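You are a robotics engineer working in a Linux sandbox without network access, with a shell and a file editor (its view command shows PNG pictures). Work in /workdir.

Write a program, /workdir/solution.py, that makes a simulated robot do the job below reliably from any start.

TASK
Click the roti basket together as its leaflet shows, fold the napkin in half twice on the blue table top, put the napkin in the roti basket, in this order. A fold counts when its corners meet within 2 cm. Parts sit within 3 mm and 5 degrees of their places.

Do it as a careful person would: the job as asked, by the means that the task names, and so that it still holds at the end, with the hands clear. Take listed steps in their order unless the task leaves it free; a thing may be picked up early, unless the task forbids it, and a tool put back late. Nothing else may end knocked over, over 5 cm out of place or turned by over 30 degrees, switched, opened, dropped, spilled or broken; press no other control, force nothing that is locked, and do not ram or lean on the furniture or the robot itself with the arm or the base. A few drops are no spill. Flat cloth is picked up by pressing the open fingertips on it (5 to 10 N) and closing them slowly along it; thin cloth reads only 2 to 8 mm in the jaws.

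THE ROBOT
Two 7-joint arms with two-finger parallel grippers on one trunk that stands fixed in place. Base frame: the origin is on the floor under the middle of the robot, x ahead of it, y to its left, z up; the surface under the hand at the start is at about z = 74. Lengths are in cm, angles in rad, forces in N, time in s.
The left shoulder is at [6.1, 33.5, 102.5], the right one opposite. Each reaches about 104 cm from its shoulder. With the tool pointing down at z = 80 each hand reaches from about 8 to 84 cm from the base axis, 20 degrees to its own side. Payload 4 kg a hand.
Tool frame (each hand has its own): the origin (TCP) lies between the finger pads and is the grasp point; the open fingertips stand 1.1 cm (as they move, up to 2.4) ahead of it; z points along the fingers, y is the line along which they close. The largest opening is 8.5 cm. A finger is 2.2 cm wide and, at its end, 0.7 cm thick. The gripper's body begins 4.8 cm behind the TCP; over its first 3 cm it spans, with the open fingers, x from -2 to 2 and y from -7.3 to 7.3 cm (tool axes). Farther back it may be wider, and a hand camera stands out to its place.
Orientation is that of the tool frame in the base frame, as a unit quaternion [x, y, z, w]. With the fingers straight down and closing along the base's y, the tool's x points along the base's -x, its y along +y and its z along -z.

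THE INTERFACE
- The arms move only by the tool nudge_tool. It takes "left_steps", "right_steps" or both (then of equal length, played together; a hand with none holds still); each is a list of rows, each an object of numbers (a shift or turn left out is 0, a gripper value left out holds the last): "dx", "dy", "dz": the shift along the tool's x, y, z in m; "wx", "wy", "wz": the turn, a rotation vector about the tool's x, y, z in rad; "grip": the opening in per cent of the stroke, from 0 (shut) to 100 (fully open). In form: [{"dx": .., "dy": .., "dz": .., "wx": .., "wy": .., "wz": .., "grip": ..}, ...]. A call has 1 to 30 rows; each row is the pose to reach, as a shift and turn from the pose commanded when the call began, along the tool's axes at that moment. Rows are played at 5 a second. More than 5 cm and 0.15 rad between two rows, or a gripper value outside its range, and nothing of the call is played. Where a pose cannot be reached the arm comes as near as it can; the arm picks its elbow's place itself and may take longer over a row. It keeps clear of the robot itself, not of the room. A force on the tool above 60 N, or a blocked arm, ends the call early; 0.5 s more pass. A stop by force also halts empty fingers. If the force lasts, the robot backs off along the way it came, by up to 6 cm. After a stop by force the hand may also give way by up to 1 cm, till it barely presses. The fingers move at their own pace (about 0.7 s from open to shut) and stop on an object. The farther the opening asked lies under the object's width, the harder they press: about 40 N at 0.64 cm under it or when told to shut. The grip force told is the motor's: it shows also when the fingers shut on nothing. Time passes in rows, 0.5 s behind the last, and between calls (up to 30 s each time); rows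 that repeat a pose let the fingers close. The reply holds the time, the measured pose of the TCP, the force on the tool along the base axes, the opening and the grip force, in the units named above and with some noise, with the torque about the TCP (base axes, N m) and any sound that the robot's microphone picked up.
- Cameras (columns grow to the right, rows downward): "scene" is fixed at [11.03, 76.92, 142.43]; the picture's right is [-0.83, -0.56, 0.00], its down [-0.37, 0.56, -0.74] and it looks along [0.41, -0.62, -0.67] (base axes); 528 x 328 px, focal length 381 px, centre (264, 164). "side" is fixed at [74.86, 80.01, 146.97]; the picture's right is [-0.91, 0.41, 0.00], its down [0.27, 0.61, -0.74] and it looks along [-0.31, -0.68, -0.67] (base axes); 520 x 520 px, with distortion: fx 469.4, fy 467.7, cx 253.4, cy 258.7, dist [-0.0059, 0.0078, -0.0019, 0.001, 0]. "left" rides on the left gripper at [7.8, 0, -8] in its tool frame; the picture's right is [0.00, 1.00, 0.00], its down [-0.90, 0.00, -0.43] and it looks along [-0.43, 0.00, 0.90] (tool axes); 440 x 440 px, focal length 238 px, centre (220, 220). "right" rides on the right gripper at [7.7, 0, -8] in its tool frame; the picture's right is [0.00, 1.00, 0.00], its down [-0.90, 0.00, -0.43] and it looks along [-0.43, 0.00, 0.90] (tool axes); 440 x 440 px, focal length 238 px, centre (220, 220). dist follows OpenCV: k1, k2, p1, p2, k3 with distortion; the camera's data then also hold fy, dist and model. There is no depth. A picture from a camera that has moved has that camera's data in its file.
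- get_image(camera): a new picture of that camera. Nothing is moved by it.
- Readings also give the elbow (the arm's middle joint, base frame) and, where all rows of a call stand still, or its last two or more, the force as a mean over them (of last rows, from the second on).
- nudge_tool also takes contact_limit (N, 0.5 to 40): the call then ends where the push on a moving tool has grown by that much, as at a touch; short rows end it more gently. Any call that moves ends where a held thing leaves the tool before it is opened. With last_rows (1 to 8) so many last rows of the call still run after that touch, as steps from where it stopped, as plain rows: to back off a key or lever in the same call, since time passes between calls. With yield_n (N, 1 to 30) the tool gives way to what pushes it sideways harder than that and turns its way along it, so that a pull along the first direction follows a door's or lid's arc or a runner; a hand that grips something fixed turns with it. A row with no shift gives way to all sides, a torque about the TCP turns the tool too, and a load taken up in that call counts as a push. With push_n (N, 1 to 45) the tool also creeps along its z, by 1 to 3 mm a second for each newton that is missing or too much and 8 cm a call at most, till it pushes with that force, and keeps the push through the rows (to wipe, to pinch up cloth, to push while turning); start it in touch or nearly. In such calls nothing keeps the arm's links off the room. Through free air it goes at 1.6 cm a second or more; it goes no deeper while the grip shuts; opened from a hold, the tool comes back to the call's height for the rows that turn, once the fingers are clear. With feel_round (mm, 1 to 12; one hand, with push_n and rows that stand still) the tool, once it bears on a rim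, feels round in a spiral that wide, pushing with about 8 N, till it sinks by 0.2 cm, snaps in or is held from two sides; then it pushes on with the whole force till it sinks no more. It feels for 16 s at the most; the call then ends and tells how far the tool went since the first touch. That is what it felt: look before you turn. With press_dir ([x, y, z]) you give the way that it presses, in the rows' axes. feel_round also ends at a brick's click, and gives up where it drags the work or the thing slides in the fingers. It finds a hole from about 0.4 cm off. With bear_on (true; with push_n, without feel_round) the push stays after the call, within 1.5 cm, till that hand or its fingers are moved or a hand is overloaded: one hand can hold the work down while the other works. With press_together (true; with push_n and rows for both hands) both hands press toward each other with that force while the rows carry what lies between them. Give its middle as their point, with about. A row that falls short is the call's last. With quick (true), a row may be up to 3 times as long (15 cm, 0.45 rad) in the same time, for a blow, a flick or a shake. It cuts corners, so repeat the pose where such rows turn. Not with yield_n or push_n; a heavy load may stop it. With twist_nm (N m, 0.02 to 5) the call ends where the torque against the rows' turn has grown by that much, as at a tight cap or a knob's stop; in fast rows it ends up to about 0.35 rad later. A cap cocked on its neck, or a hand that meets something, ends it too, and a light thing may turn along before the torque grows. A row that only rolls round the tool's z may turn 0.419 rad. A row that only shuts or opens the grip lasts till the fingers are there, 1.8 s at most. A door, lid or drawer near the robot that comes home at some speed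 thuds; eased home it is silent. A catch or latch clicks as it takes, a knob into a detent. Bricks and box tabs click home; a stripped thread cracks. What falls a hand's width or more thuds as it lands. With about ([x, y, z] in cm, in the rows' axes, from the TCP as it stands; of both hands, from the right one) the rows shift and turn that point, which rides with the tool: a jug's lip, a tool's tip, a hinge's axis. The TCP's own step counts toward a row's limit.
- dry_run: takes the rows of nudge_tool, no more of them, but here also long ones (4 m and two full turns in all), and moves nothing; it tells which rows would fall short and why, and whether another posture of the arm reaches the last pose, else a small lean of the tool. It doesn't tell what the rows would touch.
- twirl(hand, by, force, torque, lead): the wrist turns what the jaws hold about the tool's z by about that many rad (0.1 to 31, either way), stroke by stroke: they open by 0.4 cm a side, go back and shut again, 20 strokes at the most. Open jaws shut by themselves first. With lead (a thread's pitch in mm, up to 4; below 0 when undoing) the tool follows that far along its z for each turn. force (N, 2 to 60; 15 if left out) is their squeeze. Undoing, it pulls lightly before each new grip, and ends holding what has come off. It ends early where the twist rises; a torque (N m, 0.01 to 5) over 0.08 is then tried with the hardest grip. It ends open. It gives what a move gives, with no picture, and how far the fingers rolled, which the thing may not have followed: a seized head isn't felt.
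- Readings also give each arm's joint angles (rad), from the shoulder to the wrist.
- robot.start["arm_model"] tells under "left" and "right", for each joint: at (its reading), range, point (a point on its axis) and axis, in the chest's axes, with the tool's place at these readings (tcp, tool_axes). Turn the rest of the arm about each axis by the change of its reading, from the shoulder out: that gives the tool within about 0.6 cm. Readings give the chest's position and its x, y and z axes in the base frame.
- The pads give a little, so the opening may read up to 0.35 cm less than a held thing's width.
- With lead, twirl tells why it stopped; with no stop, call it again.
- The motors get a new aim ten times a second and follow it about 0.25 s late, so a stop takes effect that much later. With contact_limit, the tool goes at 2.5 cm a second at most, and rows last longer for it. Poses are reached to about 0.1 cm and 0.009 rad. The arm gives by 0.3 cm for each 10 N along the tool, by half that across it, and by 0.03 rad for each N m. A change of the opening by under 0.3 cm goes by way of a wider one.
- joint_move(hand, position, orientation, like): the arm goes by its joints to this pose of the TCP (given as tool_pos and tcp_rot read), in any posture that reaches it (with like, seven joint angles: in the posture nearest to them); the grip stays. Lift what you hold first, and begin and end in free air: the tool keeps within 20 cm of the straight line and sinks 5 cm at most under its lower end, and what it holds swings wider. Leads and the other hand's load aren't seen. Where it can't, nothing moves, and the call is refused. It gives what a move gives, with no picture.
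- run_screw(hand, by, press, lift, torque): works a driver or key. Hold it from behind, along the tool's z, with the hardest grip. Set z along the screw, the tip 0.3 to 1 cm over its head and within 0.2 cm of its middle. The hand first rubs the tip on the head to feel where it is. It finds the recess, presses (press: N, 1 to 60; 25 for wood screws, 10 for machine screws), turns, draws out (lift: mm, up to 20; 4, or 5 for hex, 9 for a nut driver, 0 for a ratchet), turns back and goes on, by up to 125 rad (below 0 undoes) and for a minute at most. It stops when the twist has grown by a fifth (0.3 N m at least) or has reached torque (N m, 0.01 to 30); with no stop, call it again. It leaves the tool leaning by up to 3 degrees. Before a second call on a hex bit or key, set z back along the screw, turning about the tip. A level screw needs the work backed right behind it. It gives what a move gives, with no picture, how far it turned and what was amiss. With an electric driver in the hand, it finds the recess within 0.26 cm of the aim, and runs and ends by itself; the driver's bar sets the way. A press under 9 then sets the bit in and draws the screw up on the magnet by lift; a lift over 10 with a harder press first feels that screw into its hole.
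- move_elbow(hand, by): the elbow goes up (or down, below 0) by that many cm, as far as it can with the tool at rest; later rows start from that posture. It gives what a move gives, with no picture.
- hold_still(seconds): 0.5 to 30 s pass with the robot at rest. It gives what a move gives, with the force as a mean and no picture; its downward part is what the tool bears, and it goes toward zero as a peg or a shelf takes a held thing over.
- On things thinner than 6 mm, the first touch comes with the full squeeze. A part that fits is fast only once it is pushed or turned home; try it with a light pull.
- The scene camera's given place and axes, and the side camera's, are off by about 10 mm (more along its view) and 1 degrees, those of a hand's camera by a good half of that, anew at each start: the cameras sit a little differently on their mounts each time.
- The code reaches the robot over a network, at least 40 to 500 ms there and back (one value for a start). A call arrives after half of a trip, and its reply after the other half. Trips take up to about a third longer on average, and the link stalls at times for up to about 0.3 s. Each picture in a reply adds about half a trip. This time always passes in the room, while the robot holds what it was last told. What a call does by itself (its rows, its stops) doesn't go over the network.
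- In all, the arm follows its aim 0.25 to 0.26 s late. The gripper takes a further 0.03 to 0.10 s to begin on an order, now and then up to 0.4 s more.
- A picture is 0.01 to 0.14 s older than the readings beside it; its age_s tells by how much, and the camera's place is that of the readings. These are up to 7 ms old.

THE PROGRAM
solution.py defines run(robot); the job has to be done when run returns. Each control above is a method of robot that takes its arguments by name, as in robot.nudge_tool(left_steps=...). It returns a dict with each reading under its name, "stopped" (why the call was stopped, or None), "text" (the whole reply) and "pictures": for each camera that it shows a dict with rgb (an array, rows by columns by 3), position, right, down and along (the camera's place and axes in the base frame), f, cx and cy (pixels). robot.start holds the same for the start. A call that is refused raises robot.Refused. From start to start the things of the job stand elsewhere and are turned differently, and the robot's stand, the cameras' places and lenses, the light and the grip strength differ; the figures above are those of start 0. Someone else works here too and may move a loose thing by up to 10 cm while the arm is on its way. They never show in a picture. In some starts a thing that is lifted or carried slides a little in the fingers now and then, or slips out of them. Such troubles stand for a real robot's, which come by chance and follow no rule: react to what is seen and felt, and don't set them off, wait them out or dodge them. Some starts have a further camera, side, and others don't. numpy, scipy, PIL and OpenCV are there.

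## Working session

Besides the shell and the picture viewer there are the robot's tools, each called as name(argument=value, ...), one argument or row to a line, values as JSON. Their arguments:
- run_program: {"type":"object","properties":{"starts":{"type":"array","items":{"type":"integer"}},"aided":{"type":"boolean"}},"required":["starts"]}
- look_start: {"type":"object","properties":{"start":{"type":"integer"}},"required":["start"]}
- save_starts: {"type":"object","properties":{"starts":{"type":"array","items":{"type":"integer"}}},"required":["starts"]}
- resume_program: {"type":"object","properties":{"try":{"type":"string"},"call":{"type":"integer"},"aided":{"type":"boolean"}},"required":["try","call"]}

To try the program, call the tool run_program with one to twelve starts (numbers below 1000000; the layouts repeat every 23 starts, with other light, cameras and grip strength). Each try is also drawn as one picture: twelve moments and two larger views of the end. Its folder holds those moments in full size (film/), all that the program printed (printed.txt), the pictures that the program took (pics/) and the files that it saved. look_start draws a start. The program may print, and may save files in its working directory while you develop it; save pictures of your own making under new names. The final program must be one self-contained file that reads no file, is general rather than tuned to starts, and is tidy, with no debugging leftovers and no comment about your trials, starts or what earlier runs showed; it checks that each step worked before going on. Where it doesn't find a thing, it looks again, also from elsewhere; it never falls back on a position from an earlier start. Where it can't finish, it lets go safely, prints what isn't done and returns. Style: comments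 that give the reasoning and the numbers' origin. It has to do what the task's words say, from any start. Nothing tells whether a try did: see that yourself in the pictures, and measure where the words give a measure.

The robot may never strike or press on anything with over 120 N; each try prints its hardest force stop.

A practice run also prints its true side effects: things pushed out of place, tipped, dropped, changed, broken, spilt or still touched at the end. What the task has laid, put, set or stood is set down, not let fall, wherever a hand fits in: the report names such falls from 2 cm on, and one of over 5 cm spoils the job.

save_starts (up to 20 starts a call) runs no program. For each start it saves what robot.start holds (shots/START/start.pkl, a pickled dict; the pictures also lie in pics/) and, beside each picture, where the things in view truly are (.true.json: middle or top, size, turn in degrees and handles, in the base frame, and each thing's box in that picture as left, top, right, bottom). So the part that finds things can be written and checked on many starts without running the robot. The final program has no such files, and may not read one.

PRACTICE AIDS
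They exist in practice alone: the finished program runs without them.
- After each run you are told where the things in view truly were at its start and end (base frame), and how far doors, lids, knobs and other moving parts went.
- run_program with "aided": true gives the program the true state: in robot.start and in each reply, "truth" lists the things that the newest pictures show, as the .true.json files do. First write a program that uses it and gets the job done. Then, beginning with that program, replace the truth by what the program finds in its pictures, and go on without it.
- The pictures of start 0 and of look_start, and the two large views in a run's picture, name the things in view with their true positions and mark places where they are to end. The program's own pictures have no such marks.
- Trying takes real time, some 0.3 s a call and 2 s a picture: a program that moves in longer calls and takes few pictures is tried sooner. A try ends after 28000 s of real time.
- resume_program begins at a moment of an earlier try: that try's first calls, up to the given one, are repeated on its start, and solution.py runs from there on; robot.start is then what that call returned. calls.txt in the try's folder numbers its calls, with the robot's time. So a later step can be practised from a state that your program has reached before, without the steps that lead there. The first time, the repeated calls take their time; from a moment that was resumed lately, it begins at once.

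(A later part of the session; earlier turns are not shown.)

```bash
cd /workdir && ls && cat p1_motion.py
```

```text
a.png
a1.py
a2.py
base.py
c1.py
c10.py
c11.py
c12.py
c13.py
c14.py
c15.py
c16.py
c17.py
c2.py
c3.py
c4.py
c5.py
c6.py
c7.py
c8.py
c9.py
cal.py
caltest.py
cbase.py
cl.py
crop.py
dev.py
last.sh
lg.py
mm.py
mock.py
mocka.py
mont.py
old
p1_motion.py
p2_vision.py
pics
pin.py
r8.py
r9.py
runs
shots
solution.py
start0
t1.py
t2.py
t3.py
t4.py
tab.py
v
vt.py
import itertools

import cv2
import numpy as np
from scipy.optimize import least_squares
from scipy.spatial.transform import Rotation

HANDS = ("left", "right")
UP = np.array([0.0, 0.0, 1.0])
TABLE = 74.0            # height of the table top, from the task sheet
TIP = 2.42              # nearly shut fingertips ahead of the TCP, by touch
STROKE = 8.53           # opening at grip 100
ROW_SHIFT = 4.5         # a row may shift 5 cm and turn 0.15 rad
ROW_TURN = 0.14
REACH = 72.0            # shoulder to wrist: 73.5 stretched, less a reserve


class Trouble(Exception):
    """A step did not work."""


# ------------------------------------------------------------------ geometry

def unit(v):
    return np.asarray(v, float) / np.linalg.norm(v)


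def heading(degrees):
    a = np.radians(degrees)
    return np.array([np.cos(a), np.sin(a), 0.0])


def azimuth(v):
    return np.degrees(np.arctan2(v[1], v[0]))


def wrap(degrees, period=360.0):
    return (degrees + period / 2) % period - period / 2


def turn(axis, degrees):
    return Rotation.from_rotvec(unit(axis) * np.radians(degrees)).as_matrix()


def at_height(p, z):
    return np.array([p[0], p[1], z])


def down(side, lean=0.0, toward=None):
    """Tool axes with the fingers down and the camera on the azimuth `side`.

    The fingers then swing by `lean` degrees to the azimuth `toward`, which is
    the camera's side if left out."""
    x = heading(side)
    axes = np.column_stack([x, np.cross(-UP, x), -UP])
    way = x if toward is None else heading(toward)
    return turn(np.cross(way, UP), lean) @ axes


class Pose:
    """A place `p` and axes `R`; a @ b is b, given in a's frame."""

    def __init__(self, p, R):
        self.p, self.R = np.array(p, float), np.array(R, float)

    def __matmul__(self, other):
        return Pose(self.point(other.p), self.R @ other.R)

    def point(self, local):
        return self.p + np.asarray(local, float) @ self.R.T

    def local(self, point):
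        return (np.asarray(point, float) - self.p) @ self.R

    def inverse(self):
        return Pose(-self.p @ self.R, self.R.T)

    def shifted(self, by):
        return Pose(self.p + by, self.R)

    def backed(self, cm):
        return self.shifted(-cm * self.R[:, 2])

    @property
    def yaw(self):
        return azimuth(self.R[:, 0])


def flat(x, y, yaw, z=TABLE):
    return Pose([x, y, z], turn(UP, yaw))


def tip_ahead(opening):
    """The fingertips draw back as the fingers open (measured by touch)."""
    return np.interp(opening, [1.7, 3.0, 5.1, STROKE], [TIP, 2.35, 2.06, 1.08])


def tips_at(point, axes):
    return Pose(point, axes).backed(TIP)


def between(a, b, step=ROW_SHIFT, extra_turns=0, rows=1):
    """Poses on the straight way from a to b. The tool's z swings the short
    way; the roll about it can take whole turns more or less."""
    normal = np.cross(a.R[:, 2], b.R[:, 2])
    sine = np.linalg.norm(normal)
    swing = normal / max(sine, 1e-9) * np.arctan2(sine, a.R[:, 2] @ b.R[:, 2])
    swung = Rotation.from_rotvec(swing).as_matrix() @ a.R
    roll = Rotation.from_matrix(swung.T @ b.R).as_rotvec()[2]
    roll += 2 * np.pi * extra_turns
    count = max(rows, np.linalg.norm(b.p - a.p) / step,
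                np.hypot(np.linalg.norm(swing), roll) / ROW_TURN)
    count = int(np.ceil(count))
    return [Pose(a.p + (b.p - a.p) * f,
                 Rotation.from_rotvec(swing * f).as_matrix() @ a.R
                 @ Rotation.from_rotvec([0, 0, roll * f]).as_matrix())
            for f in np.arange(1, count + 1) / count]


# ---------------------------------------------------------------------- arms

class Arms:
    """Moves the hands to poses in the base frame."""

    def __init__(self, robot):
        self.robot = robot
        self.reply = robot.start
        self.aim = {hand: self.pose(hand) for hand in HANDS}
        self.shoulder, self.roll_sign = {}, {}
        for hand in HANDS:
            model = robot.start["arm_model"][hand]
            joint = np.array(model["point"])
            self.shoulder[hand] = joint[1] + robot.start["chest position"]
            self.upper_arm = np.linalg.norm(joint[3] - joint[1])
            self.forearm = np.linalg.norm(joint[5] - joint[3])
            self.hand_length = np.linalg.norm(model["tcp"] - joint[5])
            # The right arm counts its last joint the other way round.
            self.roll_sign[hand] = np.sign(np.dot(model["axis"][6], -UP))

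    def pose(self, hand):
        axes = Rotation.from_quat(self.reply[hand + "_tcp_rot"]).as_matrix()
        return Pose(self.reply[hand + "_tool_pos"], axes)

    def opening(self, hand):
        return self.reply[hand + "_opening"]

    def posture(self, hand, pose):
        """Shoulder-to-wrist distance, wrist bend and wrist roll (degrees) of
        the arm at this pose, with the elbow straight up."""
        wrist = pose.backed(self.hand_length).p
        span = np.linalg.norm(wrist - self.shoulder[hand])
        along = (wrist - self.shoulder[hand]) / span
        a, b = self.upper_arm, self.forearm
        d = np.clip(span, a - b + 0.1, a + b - 0.1)
        foot = (a * a - b * b + d * d) / (2 * d)
        rise = unit(UP - along * along[2]) * np.sqrt(a * a - foot * foot)
        fore = unit((d - foot) * along - rise) @ pose.R
        return span, np.degrees(np.arccos(fore[2])), -azimuth(fore)

    def strain(self, hand, pose):
        """Near 0 for an easy pose, over 1 for one at the arm's limits."""
        span, bend, roll = self.posture(hand, pose)
        # The elbow folds to 24 cm, the wrist bends 117 and rolls 175 degrees;
        # past 150 the arm swings its elbow far out to spare the wrist.
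        # A nearly straight wrist has to spin fast for a small move.
        return max((span - REACH + 6) / 6, (31 - span) / 5, (bend - 102) / 12,
                   (25 - bend) / 18, (abs(roll) - 110) / 45, 0.0)

    def unwind(self, hand, pose):
        """Goes by the joints to a pose in free air, ending elbow up."""
        span, bend, roll = self.posture(hand, pose)
        way = azimuth(pose.backed(self.hand_length).p - self.shoulder[hand])
        sign = self.roll_sign[hand]
        like = np.radians([-sign * way, 35, 0, 75, 0, bend, sign * roll])
        self.reply = self.robot.joint_move(
            hand=hand, position=pose.p.tolist(), like=like.tolist(),
            orientation=Rotation.from_matrix(pose.R).as_quat().tolist())
        self.aim[hand] = self.pose(hand)

    def route(self, hand, goals, step=ROW_SHIFT):
        """Poses through the goals, rolling the way that the wrist can go."""
        here = self.pose(hand)
        joint = self.reply[hand + "_joint angles"][6] * self.roll_sign[hand]
        roll = np.degrees(joint)
        roll += wrap(self.posture(hand, here)[2] - roll)
        poses = []
        for goal in goals:
            for pose in between(here, goal):
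                roll += wrap(self.posture(hand, pose)[2] - roll)
            # A little overwinding is better than a whole turn on a short way.
            turns = -round(roll / 360) if abs(roll) > 190 else 0
            poses += between(here, goal, step, turns)
            here, roll = goal, roll + 360 * turns
        return poses

    def nudge(self, **arguments):
        self.reply = self.robot.nudge_tool(**arguments)
        self.aim = {hand: self.pose(hand) for hand in HANDS}

    def play(self, paths, grip=None, **options):
        """Runs the hands through lists of poses of equal length. Returns
        whether they got to the end."""
        count = len(next(iter(paths.values())))
        done = 0
        while done < count:
            # 21 rows turn less than half a turn, so no rotation vector flips.
            batch = min(21, count - done)
            starts = {hand: self.aim[hand] for hand in paths}
            lead = max(len(between(starts[h], paths[h][done])) for h in paths)
            if lead > 1:
                batch = 1
            steps, ends = {}, {}
            for hand, start in starts.items():
                poses = between(start, paths[hand][done], rows=lead)
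                poses = (poses + paths[hand][done + 1:done + batch])[:21]
                steps[hand + "_steps"] = [self.row(start, pose, grip)
                                          for pose in poses]
                ends[hand] = poses[-1]
            self.nudge(**steps, **options)
            if self.reply["stopped"] or "out of reach" in self.reply["text"]:
                return False
            # Rows count from the commanded pose, which each move misses anew
            # by about 0.05 cm. So the readings correct it only by a quarter.
            for hand, end in ends.items():
                told = self.pose(hand)
                if np.linalg.norm(told.p - end.p) < 0.25 and "push_n" not in options:
                    self.aim[hand] = between(end, told, rows=4)[0]
            done += batch if lead <= 21 else 0
        return True

    @staticmethod
    def row(start, pose, grip):
        step = start.inverse() @ pose
        numbers = [*step.p / 100, *Rotation.from_matrix(step.R).as_rotvec()]
        row = dict(zip(("dx", "dy", "dz", "wx", "wy", "wz"), map(float, numbers)))
        if grip is not None:
            row["grip"] = float(min(100, 100 * grip / STROKE))
        return row

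    def move(self, hand, *goals, step=ROW_SHIFT, **options):
        return self.play({hand: self.route(hand, goals, step)}, **options)

    def move_both(self, goals, step=ROW_SHIFT, **options):
        """Straight to the goals, all hands in the same time."""
        rows = max(len(between(self.pose(h), g, step)) for h, g in goals.items())
        return self.play({h: between(self.pose(h), g, step, rows=rows)
                          for h, g in goals.items()}, **options)

    def grip(self, hands, opening):
        row = {"grip": float(min(100, 100 * opening / STROKE))}
        aim = self.aim
        self.nudge(**{hand + "_steps": [row] for hand in hands})
        if not self.reply["stopped"]:
            self.aim = aim
```

```bash
cd /workdir && cat p2_vision.py
```

```text
# ------------------------------------------------------------------ pictures

def small_pose(numbers):
    """A shift in cm and a rotation vector in degrees."""
    axes = Rotation.from_rotvec(np.radians(numbers[3:])).as_matrix()
    return Pose(numbers[:3], axes)


def ramp(value, low, high):
    return np.clip((value - low) / (high - low), 0, 1)


def read(image, pixels):
    """The image's values at a table of pixels; 0 outside of it."""
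    pixels = np.clip(pixels, -9, 9999).astype(np.float32)
    return cv2.remap(image, pixels[..., 0], pixels[..., 1], cv2.INTER_LINEAR)


def lattice(middle, half, cell):
    """Points of a level square about `middle`; rows run along x."""
    steps = np.arange(-round(half / cell), round(half / cell) + 1) * cell
    return middle + np.stack(np.broadcast_arrays(steps[:, None], steps, 0.0), -1)


def peak_offset(before, peak, after):
    return 0.5 * (before - after) / np.minimum(before - 2 * peak + after, -1e-9)


def largest_patch(mask):
    _, labels, stats, _ = cv2.connectedComponentsWithStats(mask.astype(np.uint8))
    if len(stats) < 2:
        return mask
    return labels == 1 + stats[1:, cv2.CC_STAT_AREA].argmax()


def colours(rgb):
    """Maps from 0 to 1 of the colours of the job's things. Ratios of channels
    do not change with the light's strength. Once the table top is balanced to
    a fixed blue, (R-G)/(R+G) is 0.53 on the basket and 0.2 at most elsewhere;
    (B-R)/(B+R) is 0.24 on the table, -0.11 on cream parts, -0.33 on wood."""
    rgb = cv2.GaussianBlur(rgb, (0, 0), 0.6) + 2
    table = rgb[(rgb[..., 2] > 1.3 * rgb[..., 0]) & (rgb[..., 1] > 50)]
    if len(table) > 0.03 * rgb[..., 0].size:
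        rgb *= [0.755, 1, 1.235] / np.median(table / table[:, 1:2], axis=0)
    r, g, b = cv2.split(rgb)
    blue = ramp((b - r) / (b + r), 0.03, 0.15) * ramp(g, 25, 40)
    red = ramp((r - g) / (r + g), 0.27, 0.43)
    tan = ramp((r - b) / (r + b), 0.18, 0.28) * (1 - red)
    grey = ramp(1 - blue - red - tan, 0, 1)
    pale = grey * ramp(g, 60, 95)
    relief = np.tanh(8 * (g / cv2.GaussianBlur(g, (0, 0), 6) - 1))
    return dict(blue=blue, red=red, tan=tan, grey=grey, pale=pale, relief=relief)


def fingers(opening):
    """Corners of the pads and linkages in the tool's frame, as four bodies."""
    gap, tip = opening / 2, tip_ahead(opening)
    # Back from the tip, inner side, outer side, half width; from pictures.
    pad = [(0, gap, gap + 0.7, 1.1), (3.7, gap, gap + 1.1, 1.2)]
    linkage = [(3.7, gap + 0.3, gap + 1.2, 1.3), (4.9, gap + 0.4, gap + 3.2, 1.5),
               (8.6, 0.9, 6.6, 1.6)]
    return [np.array([(x, sign * y, tip - back) for back, *sides, half in body
                      for x in (-half, half) for y in sides])
            for sign in (1, -1) for body in (pad, linkage)]


class View:
    """A hand camera's picture. `mount` sets the camera's told place right."""

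    def __init__(self, picture, mount, tool, opening):
        self.rgb = picture["rgb"].astype(np.float32)
        self.focal = picture["f"]
        # The told centre counts from the picture's corner, OpenCV from the
        # middle of the first pixel.
        self.centre = np.array([picture["cx"], picture["cy"]]) - 0.5
        axes = np.column_stack([picture[k] for k in ("right", "down", "along")])
        self.told = Pose(picture["position"], Rotation.from_matrix(axes).as_matrix())
        self.camera = self.told @ mount
        self.clear = np.ones(self.rgb.shape[:2], np.float32)
        for body in fingers(opening):
            self.hide(tool.point(body))
        self.colour = {name: seen * self.clear
                       for name, seen in colours(self.rgb).items()}

    def project(self, points):
        local = self.camera.local(points)
        depth = np.maximum(local[..., 2:], 1e-3)
        return local[..., :2] / depth * self.focal + self.centre

    def cast(self, pixels, z):
        """Where the rays through the pixels meet the level z."""
        slope = (pixels - self.centre) / self.focal
        rays = np.insert(slope, 2, 1.0, axis=-1) @ self.camera.R.T
        return self.camera.p + rays * ((z - self.camera.p[2]) / rays[..., 2:])

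    def sample(self, image, points):
        return read(image, self.project(points))

    def hide(self, points):
        """Marks the picture of a convex body as no use for what lies behind."""
        points = points[self.camera.local(points)[:, 2] > 1]
        if len(points):
            hull = cv2.convexHull(self.project(points).round().astype(np.int32))
            cv2.fillConvexPoly(self.clear, hull, 0)
            cv2.polylines(self.clear, [hull], True, 0, 5)


# -------------------------------------------------------------------- shapes

class Shape:
    """How a thing looks, in its own frame; sizes are measured in pictures.

    rest: height of the origin when the thing stands on the table.
    half: half its length and width.
    marks: (colour, weight, points on one level), to find it by.
    outline: edge points, each with the normals of the two faces that meet
        there, to measure it by; `colour` lies inside of it.
    core: balls (middle, radius) within it that hide parts of the outline."""

    def __init__(self, name, rest, half, marks, outline=None, colour=None, core=()):
        self.name, self.rest, self.half, self.marks = name, rest, half, marks
        self.outline, self.colour, self.core = outline, colour, core


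def spread(xs, ys, z=0.0):
    return np.array([(x, y, z) for x in xs for y in ys], float)


def frame(half_x, half_y, z, step=0.7):
    """Points round a rectangle, and the outward normal at each."""
    points, normals = [], []
    for way in (0, 90, 180, 270):
        depth, half = (half_y, half_x) if way % 180 else (half_x, half_y)
        count = max(round(2 * half / step), 5 if half < depth / 5 else 1)
        for along in half * ((2 * np.arange(count) + 1) / count - 1):
            points.append(depth * heading(way) + along * heading(way + 90) + z * UP)
            normals.append(heading(way))
    return np.array(points), np.array(normals)


def edges(points, first, second):
    return np.stack(np.broadcast_arrays(points, first, second), 1)


def box_edges(half_x, half_y, thickness):
    top, out = frame(half_x, half_y, 0, 0.5)
    return np.vstack([edges(top, out, UP), edges(top - thickness * UP, out, -UP)])


def ring_edges(middle, radius, face):
    out = np.array([heading(a) for a in range(0, 360, 20)])
    return edges(middle + radius * out, out, face)


def tube_edges(path, radius):
    """A round tube along a path in the plane y = 0, cut into flat faces."""
    def normals(angles):
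        return np.array([[turn(along, a) @ [0, 1, 0] for a in angles]
                         for along in np.gradient(path, axis=0)])

    angles = np.arange(0, 360, 15)
    out = normals(angles)
    skin = path[:, None] + radius * out
    lengthwise = (skin, normals(angles - 7.5), normals(angles + 7.5))
    across = ((skin[1:] + skin[:-1]) / 2, out[1:], out[:-1])
    return np.vstack([edges(*(part.reshape(-1, 3) for part in family))
                      for family in (lengthwise, across)])


def basket_shape():
    """Origin under the floor's middle, x to a wall with sockets."""
    rim, out = frame(10.33, 10.33, 4.4)
    sockets = spread((-10.92, 10.92), (-3.21, 3.21), 4.5)
    outline = [edges(rim, out, UP), edges(rim - 0.45 * out, -out, UP),
               edges(rim - 0.13 * out - 4.4 * UP, out, -UP)]
    outline += [ring_edges(socket, 0.78, UP) for socket in sockets]
    rings = np.vstack([sockets + 0.5 * heading(a) for a in range(0, 360, 60)])
    marks = [("red", 1.3, spread((-10.1, 10.1), np.arange(-10, 10.1, 0.5), 4.5)),
             ("red", 0.3, rings), ("red", -0.3, rings[:, [1, 0, 2]]),
             ("red", -0.6, frame(10.9, 10.9, 4.5)[0]),
             ("red", -0.6, frame(10.9, 10.9, 0)[0])]
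    return Shape("basket", 0.0, (11.7, 10.7), marks, np.vstack(outline), "red")


def grid_shape():
    """Origin on the plate's top, x along it. The holes under the fin and
    over the two rails are left out."""
    along, across = np.arange(-7, 8) * 1.263, np.arange(-2, 3) * 1.273
    holes = spread(along, across)
    holes = holes[(abs(holes[:, 0]) > 3) | (holes[:, 1] != 0)]
    sides, out = frame(0.32, 0.32, 0)
    outline = [box_edges(9.76, 4.77, 0.1)]
    for hole, face in itertools.product(holes, (UP, -UP)):
        outline.append(edges(hole + sides, -out, face))
    crossings = spread(along[1:] - 0.63, np.arange(-2.5, 3) * 1.273)
    marks = [("relief", 0.35, crossings), ("relief", -0.35, holes),
             ("pale", 0.3, frame(9.5, 4.5, 0)[0]),
             ("pale", -0.3, frame(10.4, 5.4, 0)[0])]
    return Shape("grid", 0.8, (9.8, 4.8), marks, np.vstack(outline), "pale")


def trim_shape():
    """Origin on the top, x along it."""
    along, across = np.arange(-8.2, 8.3, 0.2), (-0.3, 0, 0.3)
    top, beside = spread(along, across, -0.3), spread(along, (-1.5, 1.5), -0.3)
    marks = [("pale", 0.6, top), ("tan", -0.5, top), ("blue", 0.4, beside),
             ("red", 0.4, beside), ("pale", -0.3, beside),
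             ("pale", -0.2, spread((-9.2, -8.9, 8.9, 9.2), across, -0.3))]
    return Shape("trim", 1.3, (8.5, 0.6), marks, box_edges(8.49, 0.6, 1.25), "pale")


def handle_shape():
    """Origin on the bar's axis, x along it; it rests in its holder. Each leg
    ends in a collar and a peg."""
    bend = [(1.78 + 1.44 * np.sin(a), 0, 1.44 * (np.cos(a) - 1))
            for a in np.radians(np.arange(0, 91, 7.5))]
    half = np.array([(x, 0, 0) for x in np.arange(0.15, 1.7, 0.3)] + bend
                    + [(3.22, 0, -z) for z in np.arange(1.7, 3.3, 0.3)])
    path = np.vstack([half[::-1] * [-1, 1, 1], half])
    outline, core = [tube_edges(path, 0.51)], [(p, 0.48) for p in path]
    for x in (-3.22, 3.22):
        peg = np.array([(x, 0, -z) for z in np.arange(3.8, 4.9, 0.2)])
        outline += [ring_edges([x, 0, -3.32], 0.69, UP), tube_edges(peg, 0.4),
                    ring_edges([x, 0, -3.6], 0.69, -UP),
                    ring_edges([x, 0, -4.95], 0.38, -UP)]
        core += [(np.array([x, 0, -3.46]) + 0.5 * heading(a), 0.16) for a in range(0, 360, 20)]
        core += [(p, 0.36) for p in peg[:-1]]
    bar = np.arange(-2.6, 2.7, 0.2)
    marks = [("pale", 1.0, spread(bar, (-0.2, 0.2))), ("pale", -0.5, spread(bar, (-1, 1)))]
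    return Shape("handle", 5.25, (3.9, 0.7), marks, np.vstack(outline), "grey", core)


def holder_shape():
    """The wooden block that the handles stand in; origin on its top, x along
    their bars."""
    marks = [("tan", 0.75, spread(np.arange(-3.8, 3.9, 0.4), (-5.6, -1.5, 0, 1.5, 5.6))),
             ("blue", 0.35, frame(5.2, 6.9, 0)[0]), ("tan", -0.75, frame(5.2, 6.9, 0)[0]),
             ("blue", -0.35, frame(3.9, 5.6, 0)[0])]
    return Shape("holder", 0.8, (4.3, 6.0), marks)


def napkin_shape():
    inside = spread(*[np.arange(-13.5, 14, 0.75)] * 2)
    marks = [("tan", 0.7, inside), ("pale", 0.3, inside), ("blue", -0.6, frame(14, 14, 0)[0]),
             ("blue", 0.6, frame(16, 16, 0)[0]), ("tan", -0.6, frame(16, 16, 0)[0])]
    return Shape("napkin", 0.1, (15.2, 15.2), marks)


def leaflet_shape():
    """The board that leans back by 36 degrees; origin in the middle of its
    foot, x along the foot, and the board toward -y."""
    along = np.arange(-20.5, 21, 0.5)
    marks = [("pale", 0.5, spread(along, [-0.5], 0.7)), ("tan", -0.5, spread(along, [-0.5], 0.7)),
             ("blue", 0.5, spread(along, [0.7])), ("pale", -0.3, spread(along, [0.7]))]
    for z in (1, 4):
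        marks += [("blue", -0.3, spread(along, [-0.73 * z], z)),
                  ("pale", -0.1, spread((-22.5, -21.7, 21.7, 22.5), [-0.73 * z], z))]
    return Shape("leaflet", 0.0, (21, 0), marks)


BASKET, GRID, TRIM, HANDLE = basket_shape(), grid_shape(), trim_shape(), handle_shape()
HOLDER, NAPKIN, LEAFLET = holder_shape(), napkin_shape(), leaflet_shape()


# ------------------------------------------------------------------- finding

def search(view, shape, middle, half, count=1):
    """The poses on the table within `half` of `middle` where the shape's marks
    fit best, each with its score, which is about 1 for a clear sight."""
    cell = 0.2 if max(shape.half) < 11 else 0.3
    size = int(max(np.hypot(*points.T[:2]).max() for *_, points in shape.marks) / cell) + 2
    half = round(half / cell) * cell
    maps = [view.sample(view.colour[colour], lattice(
        at_height(middle, TABLE + shape.rest + points[0, 2]), half + size * cell, cell))
        for colour, _, points in shape.marks]
    best, yaws = -9.0, 0.0
    for yaw in np.arange(0, 180, 3.0):
        score = 0
        for seen, (_, weight, points) in zip(maps, shape.marks):
            cells = np.round((points @ turn(UP, yaw).T)[:, :2] / cell).astype(int)
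            kernel = np.zeros((2 * size + 1,) * 2, np.float32)
            np.add.at(kernel, tuple(cells.T + size), weight / len(points))
            score = score + cv2.matchTemplate(seen, kernel, cv2.TM_CCORR)
        best, yaws = np.maximum(score, best), np.where(score > best, yaw, yaws)
    places, found = lattice(middle, half, cell), []
    for _ in range(count):
        at = np.unravel_index(best.argmax(), best.shape)
        pose = flat(*places[at][:2], yaws[at], TABLE + shape.rest)
        found.append((best[at], pose))
        taken = np.multiply(shape.half, (1.6, 1)) + 1.5
        best[(abs(pose.local(places)[..., :2]) < taken).all(-1)] = -9
    return found


def silhouette(view, shape, pose):
    """The edge points with one face to the camera and one away from it, their
    pixels, and the picture's direction out of the thing at each."""
    points, first, second = shape.outline.transpose(1, 0, 2)
    sight = pose.local(view.camera.p) - points
    sight /= np.linalg.norm(sight, axis=1, keepdims=True)
    a, b = np.sum(first * sight, 1), np.sum(second * sight, 1)
    pixels = view.project(pose.point(points))
    keep = (a * b < 0) & (read(view.clear, pixels[None])[0] > 0.99)
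    if shape.core:
        middles, radii = map(np.array, zip(*shape.core))
        passes = np.cross(points[keep, None] - middles, sight[keep, None])
        keep[keep] = (np.linalg.norm(passes, axis=2) > radii).all(1)
    # This blend of the two normals is square to the line of sight.
    out = (first * abs(b)[:, None] + second * abs(a)[:, None])[keep]
    out = (out @ pose.R.T @ view.camera.R)[:, :2]
    return points[keep], pixels[keep], out / np.linalg.norm(out, axis=1, keepdims=True)


def find_edges(view, colour, pixels, out, reach):
    """How far out from each pixel the colour ends, and how clearly. The colour
    tells which step in the picture is the edge; the step's steepest place,
    which blur does not shift, tells where it is."""
    offsets = np.arange(-reach - 2.5, reach + 2.6, 0.5)
    lines = pixels[:, None] + offsets[:, None] * out[:, None]
    rgb, own = read(view.rgb, lines), read(view.colour[colour], lines)
    slope = np.linalg.norm(rgb[:, 2:] - rgb[:, :-2], axis=-1)
    before, here, after = slope[:, 3:-5], slope[:, 4:-4], slope[:, 5:-3]
    clearly = (own[:, :-10] - own[:, 10:]) * read(view.clear, lines)[:, 10:]
    clearly *= ramp(here, 4, 16) * (here >= before) * (here >= after)
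    offsets = offsets[5:-5]
    column = (clearly * np.sqrt(here) * (1 - 0.4 * (offsets / reach) ** 2)).argmax(1)
    at = np.arange(len(pixels)), column
    fine = np.clip(peak_offset(before[at], here[at], after[at]), -1, 1)
    return offsets[column] + 0.5 * fine, ramp(clearly[at], 0.2, 0.7)


def fit(view, shape, pose, freedom, axes=None, reaches=(8, 4, 2)):
    """Moves the pose till the shape's outline lies on the picture's edges.
    `freedom` is how far it may be off along and about `axes`, or its own.
    Returns it with its support: the share of the outline that met an edge."""
    pivot = Pose(pose.p, pose.R if axes is None else axes)
    inner = pivot.inverse() @ pose

    def moved(numbers):
        return pivot @ small_pose(numbers * freedom) @ inner

    def gaps(numbers):
        return np.sum(view.project(moved(numbers).point(points)) * out, 1) - goal

    def misses(numbers):
        # Stray edges count little. All edges together weigh as much as 40
        # good to 0.3 pixels, since neighbours share their errors.
        soft = np.arcsinh(gaps(numbers) / (0.2 * reach)) * 0.2 * reach
        return np.r_[soft / 0.3 * np.sqrt(40 * weight / (weight.sum() + 20)), numbers]

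    numbers = np.zeros(6)
    for reach in reaches:
        points, pixels, out = silhouette(view, shape, moved(numbers))
        if len(points) < 10:
            return pose, 0.0
        offset, weight = find_edges(view, shape.colour, pixels, out, reach)
        goal = np.sum(pixels * out, 1) + offset
        numbers = least_squares(misses, numbers, max_nfev=12).x
    # The few points on a thin thing's ends count as much as its long sides.
    met = weight * (abs(gaps(numbers)) < 1.2)
    quarter = np.round(np.arctan2(*out.T) / (np.pi / 2)) % 4
    view.last = (pixels, out, offset, weight, gaps(numbers), points)  #DEV
    return moved(numbers), np.mean([met[quarter == q].mean() for q in set(quarter)])


def table_bounds(views):
    """The blue top's near edge (x) and right end (y)."""
    points = lattice(np.array([65, 0, TABLE]), 90, 0.5)
    blue = np.max([view.sample(view.colour["blue"], points) for view in views], 0)
    top = points[largest_patch(blue > 0.7)]
    if len(top) < 2000:
        raise Trouble("the blue table top is not in sight")
    return np.percentile(top[:, :2], 0.2, axis=0)


# --------------------------------------------------------------- calibration

def match_checks(views, pairs, middle, slack):
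    """Pixels that show the same spot of the napkin in two views, as rows of
    (view, view, pixel, pixel); sought within `slack` mm of each other."""
    cell, half = 0.1, 14
    points = lattice(middle, 15, cell)
    maps, usable = [], []
    for view in views:
        checks = np.log(view.sample(view.rgb, points)[..., 2] + 10)
        maps.append(cv2.GaussianBlur(checks, (0, 0), 1) - cv2.GaussianBlur(checks, (0, 0), 6))
        cloth = view.sample(view.colour["tan"] + view.colour["pale"], points) > 0.5
        usable.append(cv2.erode(cloth.astype(np.uint8), np.ones((2 * half + 13,) * 2),
                                borderValue=0))
    rim = half + slack
    spots = np.arange(rim, len(points) - rim, 20)
    rows = []
    for (i, j), a, b in itertools.product(pairs, spots, spots):
        if not (usable[i][a, b] and usable[j][a, b]):
            continue
        likeness = cv2.matchTemplate(
            maps[j][a - rim:a + rim + 1, b - rim:b + rim + 1],
            maps[i][a - half:a + half + 1, b - half:b + half + 1], cv2.TM_CCOEFF_NORMED)
        u, w = np.unravel_index(likeness.argmax(), likeness.shape)
        if likeness[u, w] > 0.8 and 0 < min(u, w) and max(u, w) < 2 * slack:
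            shift = np.array([u - slack + peak_offset(*likeness[u - 1:u + 2, w]),
                              w - slack + peak_offset(*likeness[u, w - 1:w + 2]), 0])
            rows.append((i, j, *views[i].project(points[a, b]),
                         *views[j].project(points[a, b] + cell * shift)))
    return np.array(rows).reshape(-1, 6)


def fit_mount(views, middle):
    """The camera's error on its mount, as the one that makes all views of the
    flat, checked napkin agree; None if they don't. The checks repeat every
    3 cm, so views from like sides come first, and several depths are tried."""
    def misses(numbers):
        ends = np.zeros((2, len(rows), 3))
        for k, view in enumerate(views):
            view.camera = view.told @ small_pose(numbers)
            for end in (0, 1):
                own = rows[:, end] == k
                ends[end, own] = view.cast(rows[own, 2 + 2 * end:4 + 2 * end], middle[2])
        return np.r_[(ends[0] - ends[1])[:, :2].ravel(), 0.03 * numbers]

    pairs = list(itertools.combinations(range(len(views)), 2))
    alike = [(i, j) for i, j in pairs if views[i].told.R[:, 0] @ views[j].told.R[:, 0] > 0.3]
    for depth in (0, -1.2, 1.2):
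        numbers, rows = np.array([0, 0, depth, 0, 0, 0.0]), np.zeros((0, 6))
        for some, slack in ((alike, 14), (pairs, 12), (pairs, 6), (pairs, 3)):
            misses(numbers)
            rows = match_checks(views, some, middle, slack)
            numbers = least_squares(misses, numbers, loss="cauchy",
                                    f_scale=0.3 if slack > 10 else 0.03).x
        if np.sum(abs(misses(numbers)) < 0.04) > max(1.3 * len(rows), 700):
            return small_pose(numbers)
    return None
```

```bash
cd /workdir && cat a1.py && cat dev.py
```

```text
import itertools
class Kind:
    def __init__(s,**k): s.__dict__.update(k)
GRID=Kind(name='steam grid',size=(19.5,9.5),rest=0.8,tips=0.2,width=0.4,gape=2.4,entry=4.1,carry=81.8,pitches=(0,-12,12),rolls=(0,),seats=[flat(s*5.0,0,90,1.2) for s in(-1,1)])
TRIM=Kind(name='rim trim',size=(17,1.2),rest=1.3,tips=-1.05,width=1.2,gape=2.8,entry=0.85,carry=81.5,pitches=(0,-10,10,20,30),rolls=(0,-10,10,-20,20),seats=[flat(0,s*10.1,0,4.95) for s in(-1,1)])
HANDLE=Kind(name='basket handle',size=(7.8,1.4),rest=5.5,tips=-1.2,width=1.0,gape=3.0,entry=1.1,carry=88.5,pitches=(0,-15,15),rolls=(0,),seats=[flat(s*11.0,0,90,8.3) for s in(-1,1)])
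BASKET=Kind(name='roti basket',size=(23.4,20.8))
PARK={'left':Pose([38,46,96],down(60)),'right':Pose([38,-40,96],down(-20))}
def tpose(t):
    n=t['name']; x,y,z=t['centre']
    dy,dz={'steam grid':(90,-0.05),'rim trim':(0,0.65),'basket handle':(90,2.25),'roti basket':(0,-2.25)}[n]
    return flat(x,y,t['yaw']+dy,z+dz)
def corners(pose,size,m=0): return pose.point([[a*(size[0]/2+m),b*(size[1]/2+m),0] for a,b in((1,1),(-1,1),(-1,-1),(1,-1))])[:,:2].astype(np.float32)
def overlap(a,b): return cv2.intersectConvexConvex(a,b)[0]
class Job:
    def __init__(s,robot,k):
        s.a=Arms(robot); s.k=k; s.n=0; s.a.truth=robot.start['truth']; s.all={}
    def look(s,h,tag):
        s.n+=1; shot(s.a,h,f'{s.n:02d}_{tag}_{h[0]}')
    def find(s,kind,near):
        T=[tpose(t) for t in tru(s.a,kind.name)]
        if not T: print('NOT IN TRUTH',kind.name); return near
        P=min(T,key=lambda p:np.linalg.norm(p.p-near.p))
        if np.linalg.norm(P.p-near.p)>12: print('FAR',kind.name); return near
        if abs(wrap(P.yaw-near.yaw))>90: P=P@flat(0,0,180,0)
        return P
    def survey(s):
        a=s.a; seen=[]
        for h,sg in(('left',1),('right',-1)):
            a.unwind(h,Pose([40,sg*28,112],down(0,25)))
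        for h in HANDS: s.look(h,'survey'); seen+=a.truth
        for c in('scene','side'):
            try: shot(a,c); seen+=a.truth
            except Exception: pass
        D={(t['name'],tuple(t['centre'][:2])):t for t in seen if 'centre' in t}
        s.things={k.name:[tpose(t) for (n,_),t in D.items() if n==k.name] for k in(GRID,TRIM,HANDLE,BASKET)}
        s.nap=np.array([t for t in seen if t['name']=='napkin'][0]['own_corners']); s.E=[t for t in seen if t['name']=='blue table top'][0]['top'][0]-34
        N=s.nap.mean(0)
        for h,sg in(('left',1),('right',-1)):
            o=HANDS[1-HANDS.index(h)]; a.move(o,PARK[o])
            aim=at_height(N,74)+[-3,sg*4,0]
            for side,lean,dist in((0,15,36),(-sg*90,25,24),(-sg*40,0,22),(sg*20,-10,22),(sg*90,0,24)):
                R=down(side,lean); look=R@[-0.43,0,0.90]; P=Pose(aim-look*dist-R@[7.7,0,-8],R)
                P=min((P.shifted([0,sg*d,0]) for d in(0,3,6,9,12)),key=lambda p:max(a.strain(h,p),0.8))
                a.move(h,P); say(a,'cal',h); s.look(h,'cal')
        a.move('right',PARK['right'])
    def cost(s,h,poses):
        a=s.a; st=max(a.strain(h,p) for p in poses); rolls=[a.posture(h,p)[2] for p in poses]
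        return st**2+10*max(0,st-0.85)+np.ptp(rolls)/600
    def station(s):
        obst=[corners(p,k.size) for k in(GRID,TRIM,HANDLE) for p in s.things[k.name]]; best=[]
        for x in np.arange(max(s.E+13,42),s.E+21,2):
            for y in np.arange(-10,9,1.0):
                B=flat(x,y,0); c=sum(overlap(corners(B,BASKET.size,m),o)>0 for o in obst for m in(0.5,1.5,2.5))
                best.append((c+s.a.strain('left',tips_at(B.point([11,0,7]),down(-90)))+s.a.strain('right',tips_at(B.point([0,10,4]),down(0)))+abs(y-1)/50+abs(x-48)/50,B))
        return min(best,key=lambda b:b[0])[1]
    def carry_basket(s,goal,holds):
        a=s.a; h='right'; B=s.basket; opts=[]
        for (hold,flip,lean,f) in itertools.product(holds,(0,180),(0,12,-12),(0,180)):
            g=hold@tips_at([0,0,0],down(flip,lean)); G=goal@flat(0,0,f,0)
            opts.append((s.cost(h,[B@g,G@g])+abs(lean)/40,g,G))
        c,g,G=min(opts,key=lambda o:o[0]); print('basket plan',c,(B@g).p,(B@g).yaw,(G@g).p,(G@g).yaw)
        R=(B@g).R; a.move(h,Pose(at_height(B.p,91)+R[:,0]*-1,R),grip=8.5); s.look(h,'blook'); B=s.find(BASKET,B)
        P=B@g; a.move(h,P.shifted(8*UP),grip=3.2); s.look(h,'bpre'); a.move(h,P.shifted(4*UP)); ok=a.move(h,P,step=0.5,contact_limit=5); a.grip([h],0); say(a,f'bgrip {ok}',h)
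        a.move(h,P.shifted(2.6*UP),step=0.5); s.look(h,'bheld'); say(a,'bheld',h); print(tru(a,'roti basket')[:1])
        Q=G@g; a.move(h,Q.shifted(2.6*UP),step=2.5); s.look(h,'bover'); say(a,'bover',h); print(tru(a,'roti basket')[:1])
        ok=a.move(h,Q.shifted(0.1*UP),step=0.3,contact_limit=6); say(a,f'bdown {ok}',h); a.grip([h],3.2); a.move(h,Q.shifted(8*UP),step=2)
        a.move(h,Pose(at_height(G.p,93),Q.R),grip=8.5); s.look(h,'bdone'); s.basket=s.find(BASKET,G); print('basket',s.basket.p,s.basket.yaw,'goal',G.p,G.yaw,tru(a,'roti basket')[:1],tru(a,'napkin')[:1])
    def plan(s,kind,P,seats):
        opts=[]
        for h,side,pitch,roll,seat,f in itertools.product(HANDS,(0,180),kind.pitches,kind.rolls,seats,(0,180)):
            g=tips_at([0,0,kind.tips+1.1*abs(np.sin(np.radians(pitch)))*(kind is not HANDLE)],down(side,pitch)); S=seat@flat(0,0,f,0)
            pick=P@Pose([0,0,-kind.rest],turn([1,0,0],roll))@flat(0,0,0,kind.rest)@g
            opts.append((s.cost(h,[pick,pick.shifted(4*UP),s.basket@S@g,(s.basket@S@g).shifted(5*UP)])+abs(pitch)/40+abs(roll)/25,h,g,roll,seat,S))
        return min(opts,key=lambda o:o[0])
    def fit(s,kind,P,seats):
        a=s.a; c,h,g,roll,seat,S=s.plan(kind,P,seats); o=HANDS[1-HANDS.index(h)]; tag=kind.name.split()[-1]
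        print('==',tag,h,'cost',round(c,2),'roll',roll,'g',g.R[:,2],g.yaw,'at',P.p,P.yaw,'seat',(s.basket@S).p,(s.basket@S@g).yaw)
        if np.linalg.norm(a.pose(o).p-PARK[o].p)>3: a.move(o,PARK[o])
        grasp=lambda P:P@Pose([0,0,-kind.rest],turn([1,0,0],roll))@flat(0,0,0,kind.rest)@g
        G=grasp(P); a.move(h,G.backed(8 if kind is not HANDLE else 6),grip=8.5); say(a,'look',h); s.look(h,tag+'look'); P2=s.find(kind,P)
        if np.linalg.norm(P2.p-P.p)>0.5: print('MOVED',P.p,P2.p,P2.yaw)
        P=P2; G=grasp(P); a.move(h,G.backed(4),grip=kind.gape); a.move(h,G.backed(2.2)); s.look(h,tag+'pre')
        ok=a.move(h,G,step=0.3,contact_limit=3); say(a,f'down {ok} {G.p}',h)
        if roll: a.grip([h],1.7); a.move(h,G,step=0.2,contact_limit=2)
        if not ok or roll: a.move(h,a.pose(h).shifted(0.1*UP))
        a.grip([h],0); say(a,'grip',h); G=a.pose(h)
        away=np.zeros(3)
        if kind is GRID and overlap(corners(P,kind.size,0.5),s.nap[:,:2].astype(np.float32))>0: away=4*unit(at_height(P.p-s.nap.mean(0),0)*[0,1,0])
        a.move(h,G.shifted(2*UP),G.shifted(2*UP+away),step=0.5); say(a,'lift',h)
        up=G.shifted(away+(kind.carry-P.p[2])*UP); T=s.basket@S; H=(T@g).shifted((kind.carry-T.p[2])*UP)
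        via=[up]
        if kind is TRIM and up.p[0]>H.p[0]+14: via=[G.shifted([-3,0,3]),Pose([H.p[0]+12,up.p[1],up.p[2]],up.R)]
        ok=a.move(h,*via,H,step=3.5); say(a,f'hover {ok}',h); s.look(h,tag+'hov')
        for it in range(2):
            part=s.find(kind,a.pose(h)@g.inverse()); s.basket=s.find(BASKET,s.basket); T=s.basket@S
            print('  part',part.p,part.yaw,[t['tilt'] for t in tru(a,kind.name)],'seat',T.p,T.yaw,'inhand',(a.pose(h).inverse()@part).p-g.inverse().p)
            Q=T@part.inverse()@a.pose(h)
            if it==0: a.move(h,Q.shifted((kind.entry+0.7)*UP),step=2); s.look(h,tag+'low')
        off=[(0,0),(0,0),(0.15,0),(0,0.15),(0.3,0),(0,0.3)][s.k%6] if s.k>=6 else (0,0)
        Q=Q.shifted(T.R@[*off,0]); a.move(h,Q.shifted((kind.entry+0.5)*UP))
        ok=a.move(h,Q,step=0.3,contact_limit=3); say(a,f'touch {ok} off {off} above {a.pose(h).p[2]-Q.p[2]:.2f}',h)
        pd=(-UP@Q.R).tolist()
        for F in(8,14):
            a.nudge(**{h+'_steps':[{}]*8},push_n=F,press_dir=pd); d=a.pose(h).p[2]-Q.p[2]; say(a,f'push{F} above {d:.2f}',h)
            if d<0.25: break
        if d>0.3:
            a.nudge(**{h+'_steps':[{}]*3},push_n=12,press_dir=pd,feel_round=4); d=a.pose(h).p[2]-Q.p[2]; say(a,f'feel above {d:.2f}',h); print(a.reply['text'].split('\n')[-1])
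        s.look(h,tag+'in'); a.grip([h],kind.gape); a.move(h,a.pose(h).shifted(4*UP),step=2); a.move(h,Pose(at_height(0.5*(T.p+s.basket.p),91),Q.R),grip=8.5); s.look(h,tag+'done')
        part=s.find(kind,T); s.basket=s.find(BASKET,s.basket); e=(s.basket@S).inverse()@part
        print('RES',tag,off,'err',e.p,round(e.yaw,1),[t['tilt'] for t in tru(a,kind.name)],'basket',s.basket.p,s.basket.yaw)
        seats.remove(seat)
def main(robot,k):
    j=Job(robot,int(os.getcwd().split('start')[-1])%12); j.survey(); j.basket=j.things['roti basket'][0]
    St=j.station(); print('station',St.p,{n:len(v) for n,v in j.things.items()})
    j.carry_basket(St,[flat(0,0,w,0)@flat(0,10.1,0,1.7) for w in(0,90,180,270)])
    for kind in(GRID,TRIM,HANDLE):
        seats=list(kind.seats)
        for P in sorted(j.things[kind.name],key=lambda p:abs(p.p[1]) if kind is not TRIM else -p.p[0]): j.fit(kind,P,seats)
    a=j.a; a.move('left',PARK['left']); hy=min(p.p[1] for p in j.things['basket handle'])
    O=np.array([max(39,j.E+6.5),min(8,hy-19),74]); yb=min(O[1]-34,j.nap[:,1].min()-13.5)
    holds=[flat(0,0,w,0)@flat(0,10.1,0,2.2) for w in(0,180)] if j.k%2 else [flat(0,0,w,0)@flat(s*6.5,10.1,0,2.0) for w in(90,270) for s in(-1,1)]
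    j.carry_basket(flat(O[0]+0.34*(O[1]-yb),yb,-7),holds)
    print([ (t['name'],t['centre'],t['yaw'],t['tilt']) for t in a.truth if 'tilt' in t]); a.move('right',PARK['right'])

# ---- dev helpers
import os,sys,pickle,traceback,time
np.set_printoptions(precision=2,suppress=True,linewidth=200)
def variant():
    sys.stdout=open('log.txt','w',buffering=1)
    return int(os.getcwd().split('start')[-1])//23
def say(a,tag,*hs):
    r=a.reply
    for h in hs or HANDS:
        print(tag,h[0],r['t'],r[h+'_tool_pos'],'F',r[h+'_wrist_force'],'op',r[h+'_opening'],r[h+'_grasp_force'],'q',np.array(r[h+'_joint angles']),(r['stopped'] or '')[:60],[l[:150] for l in r['text'].split('\n') if 'reach' in l or 'heard' in l])
def shot(a,c,name=None):
    r=a.robot.get_image(camera=c); p=r['pictures'][c]
    if r.get('truth'): a.truth=r['truth']
    if name:
        cv2.imwrite(name+'.png',p['rgb'][...,::-1])
        pickle.dump(dict(cam=c,pic=p,truth=r.get('truth'),last={k:v for k,v in a.reply.items() if k!='pictures'}),open(name+'.pkl','wb'))
    return p
def tru(a,name): return [t for t in a.truth if t['name']==name and 'centre' in t]
def nap(a,name=None,cam='side'):
    shot(a,cam,name); t=tru(a,'napkin')
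    if t:
        c=np.array(t[0]['own_corners'])
        print(name,t[0]['own_corners'],t[0]['top_z'],t[0].get('lies_open'),'d',np.array([np.linalg.norm(c[i]-c[j]) for i,j in((0,3),(1,2),(0,1),(2,3),(0,2),(1,3))])); return c
def run(robot):
    k=variant()
    try: main(robot,k)
    except Exception: traceback.print_exc(file=sys.stdout)
```

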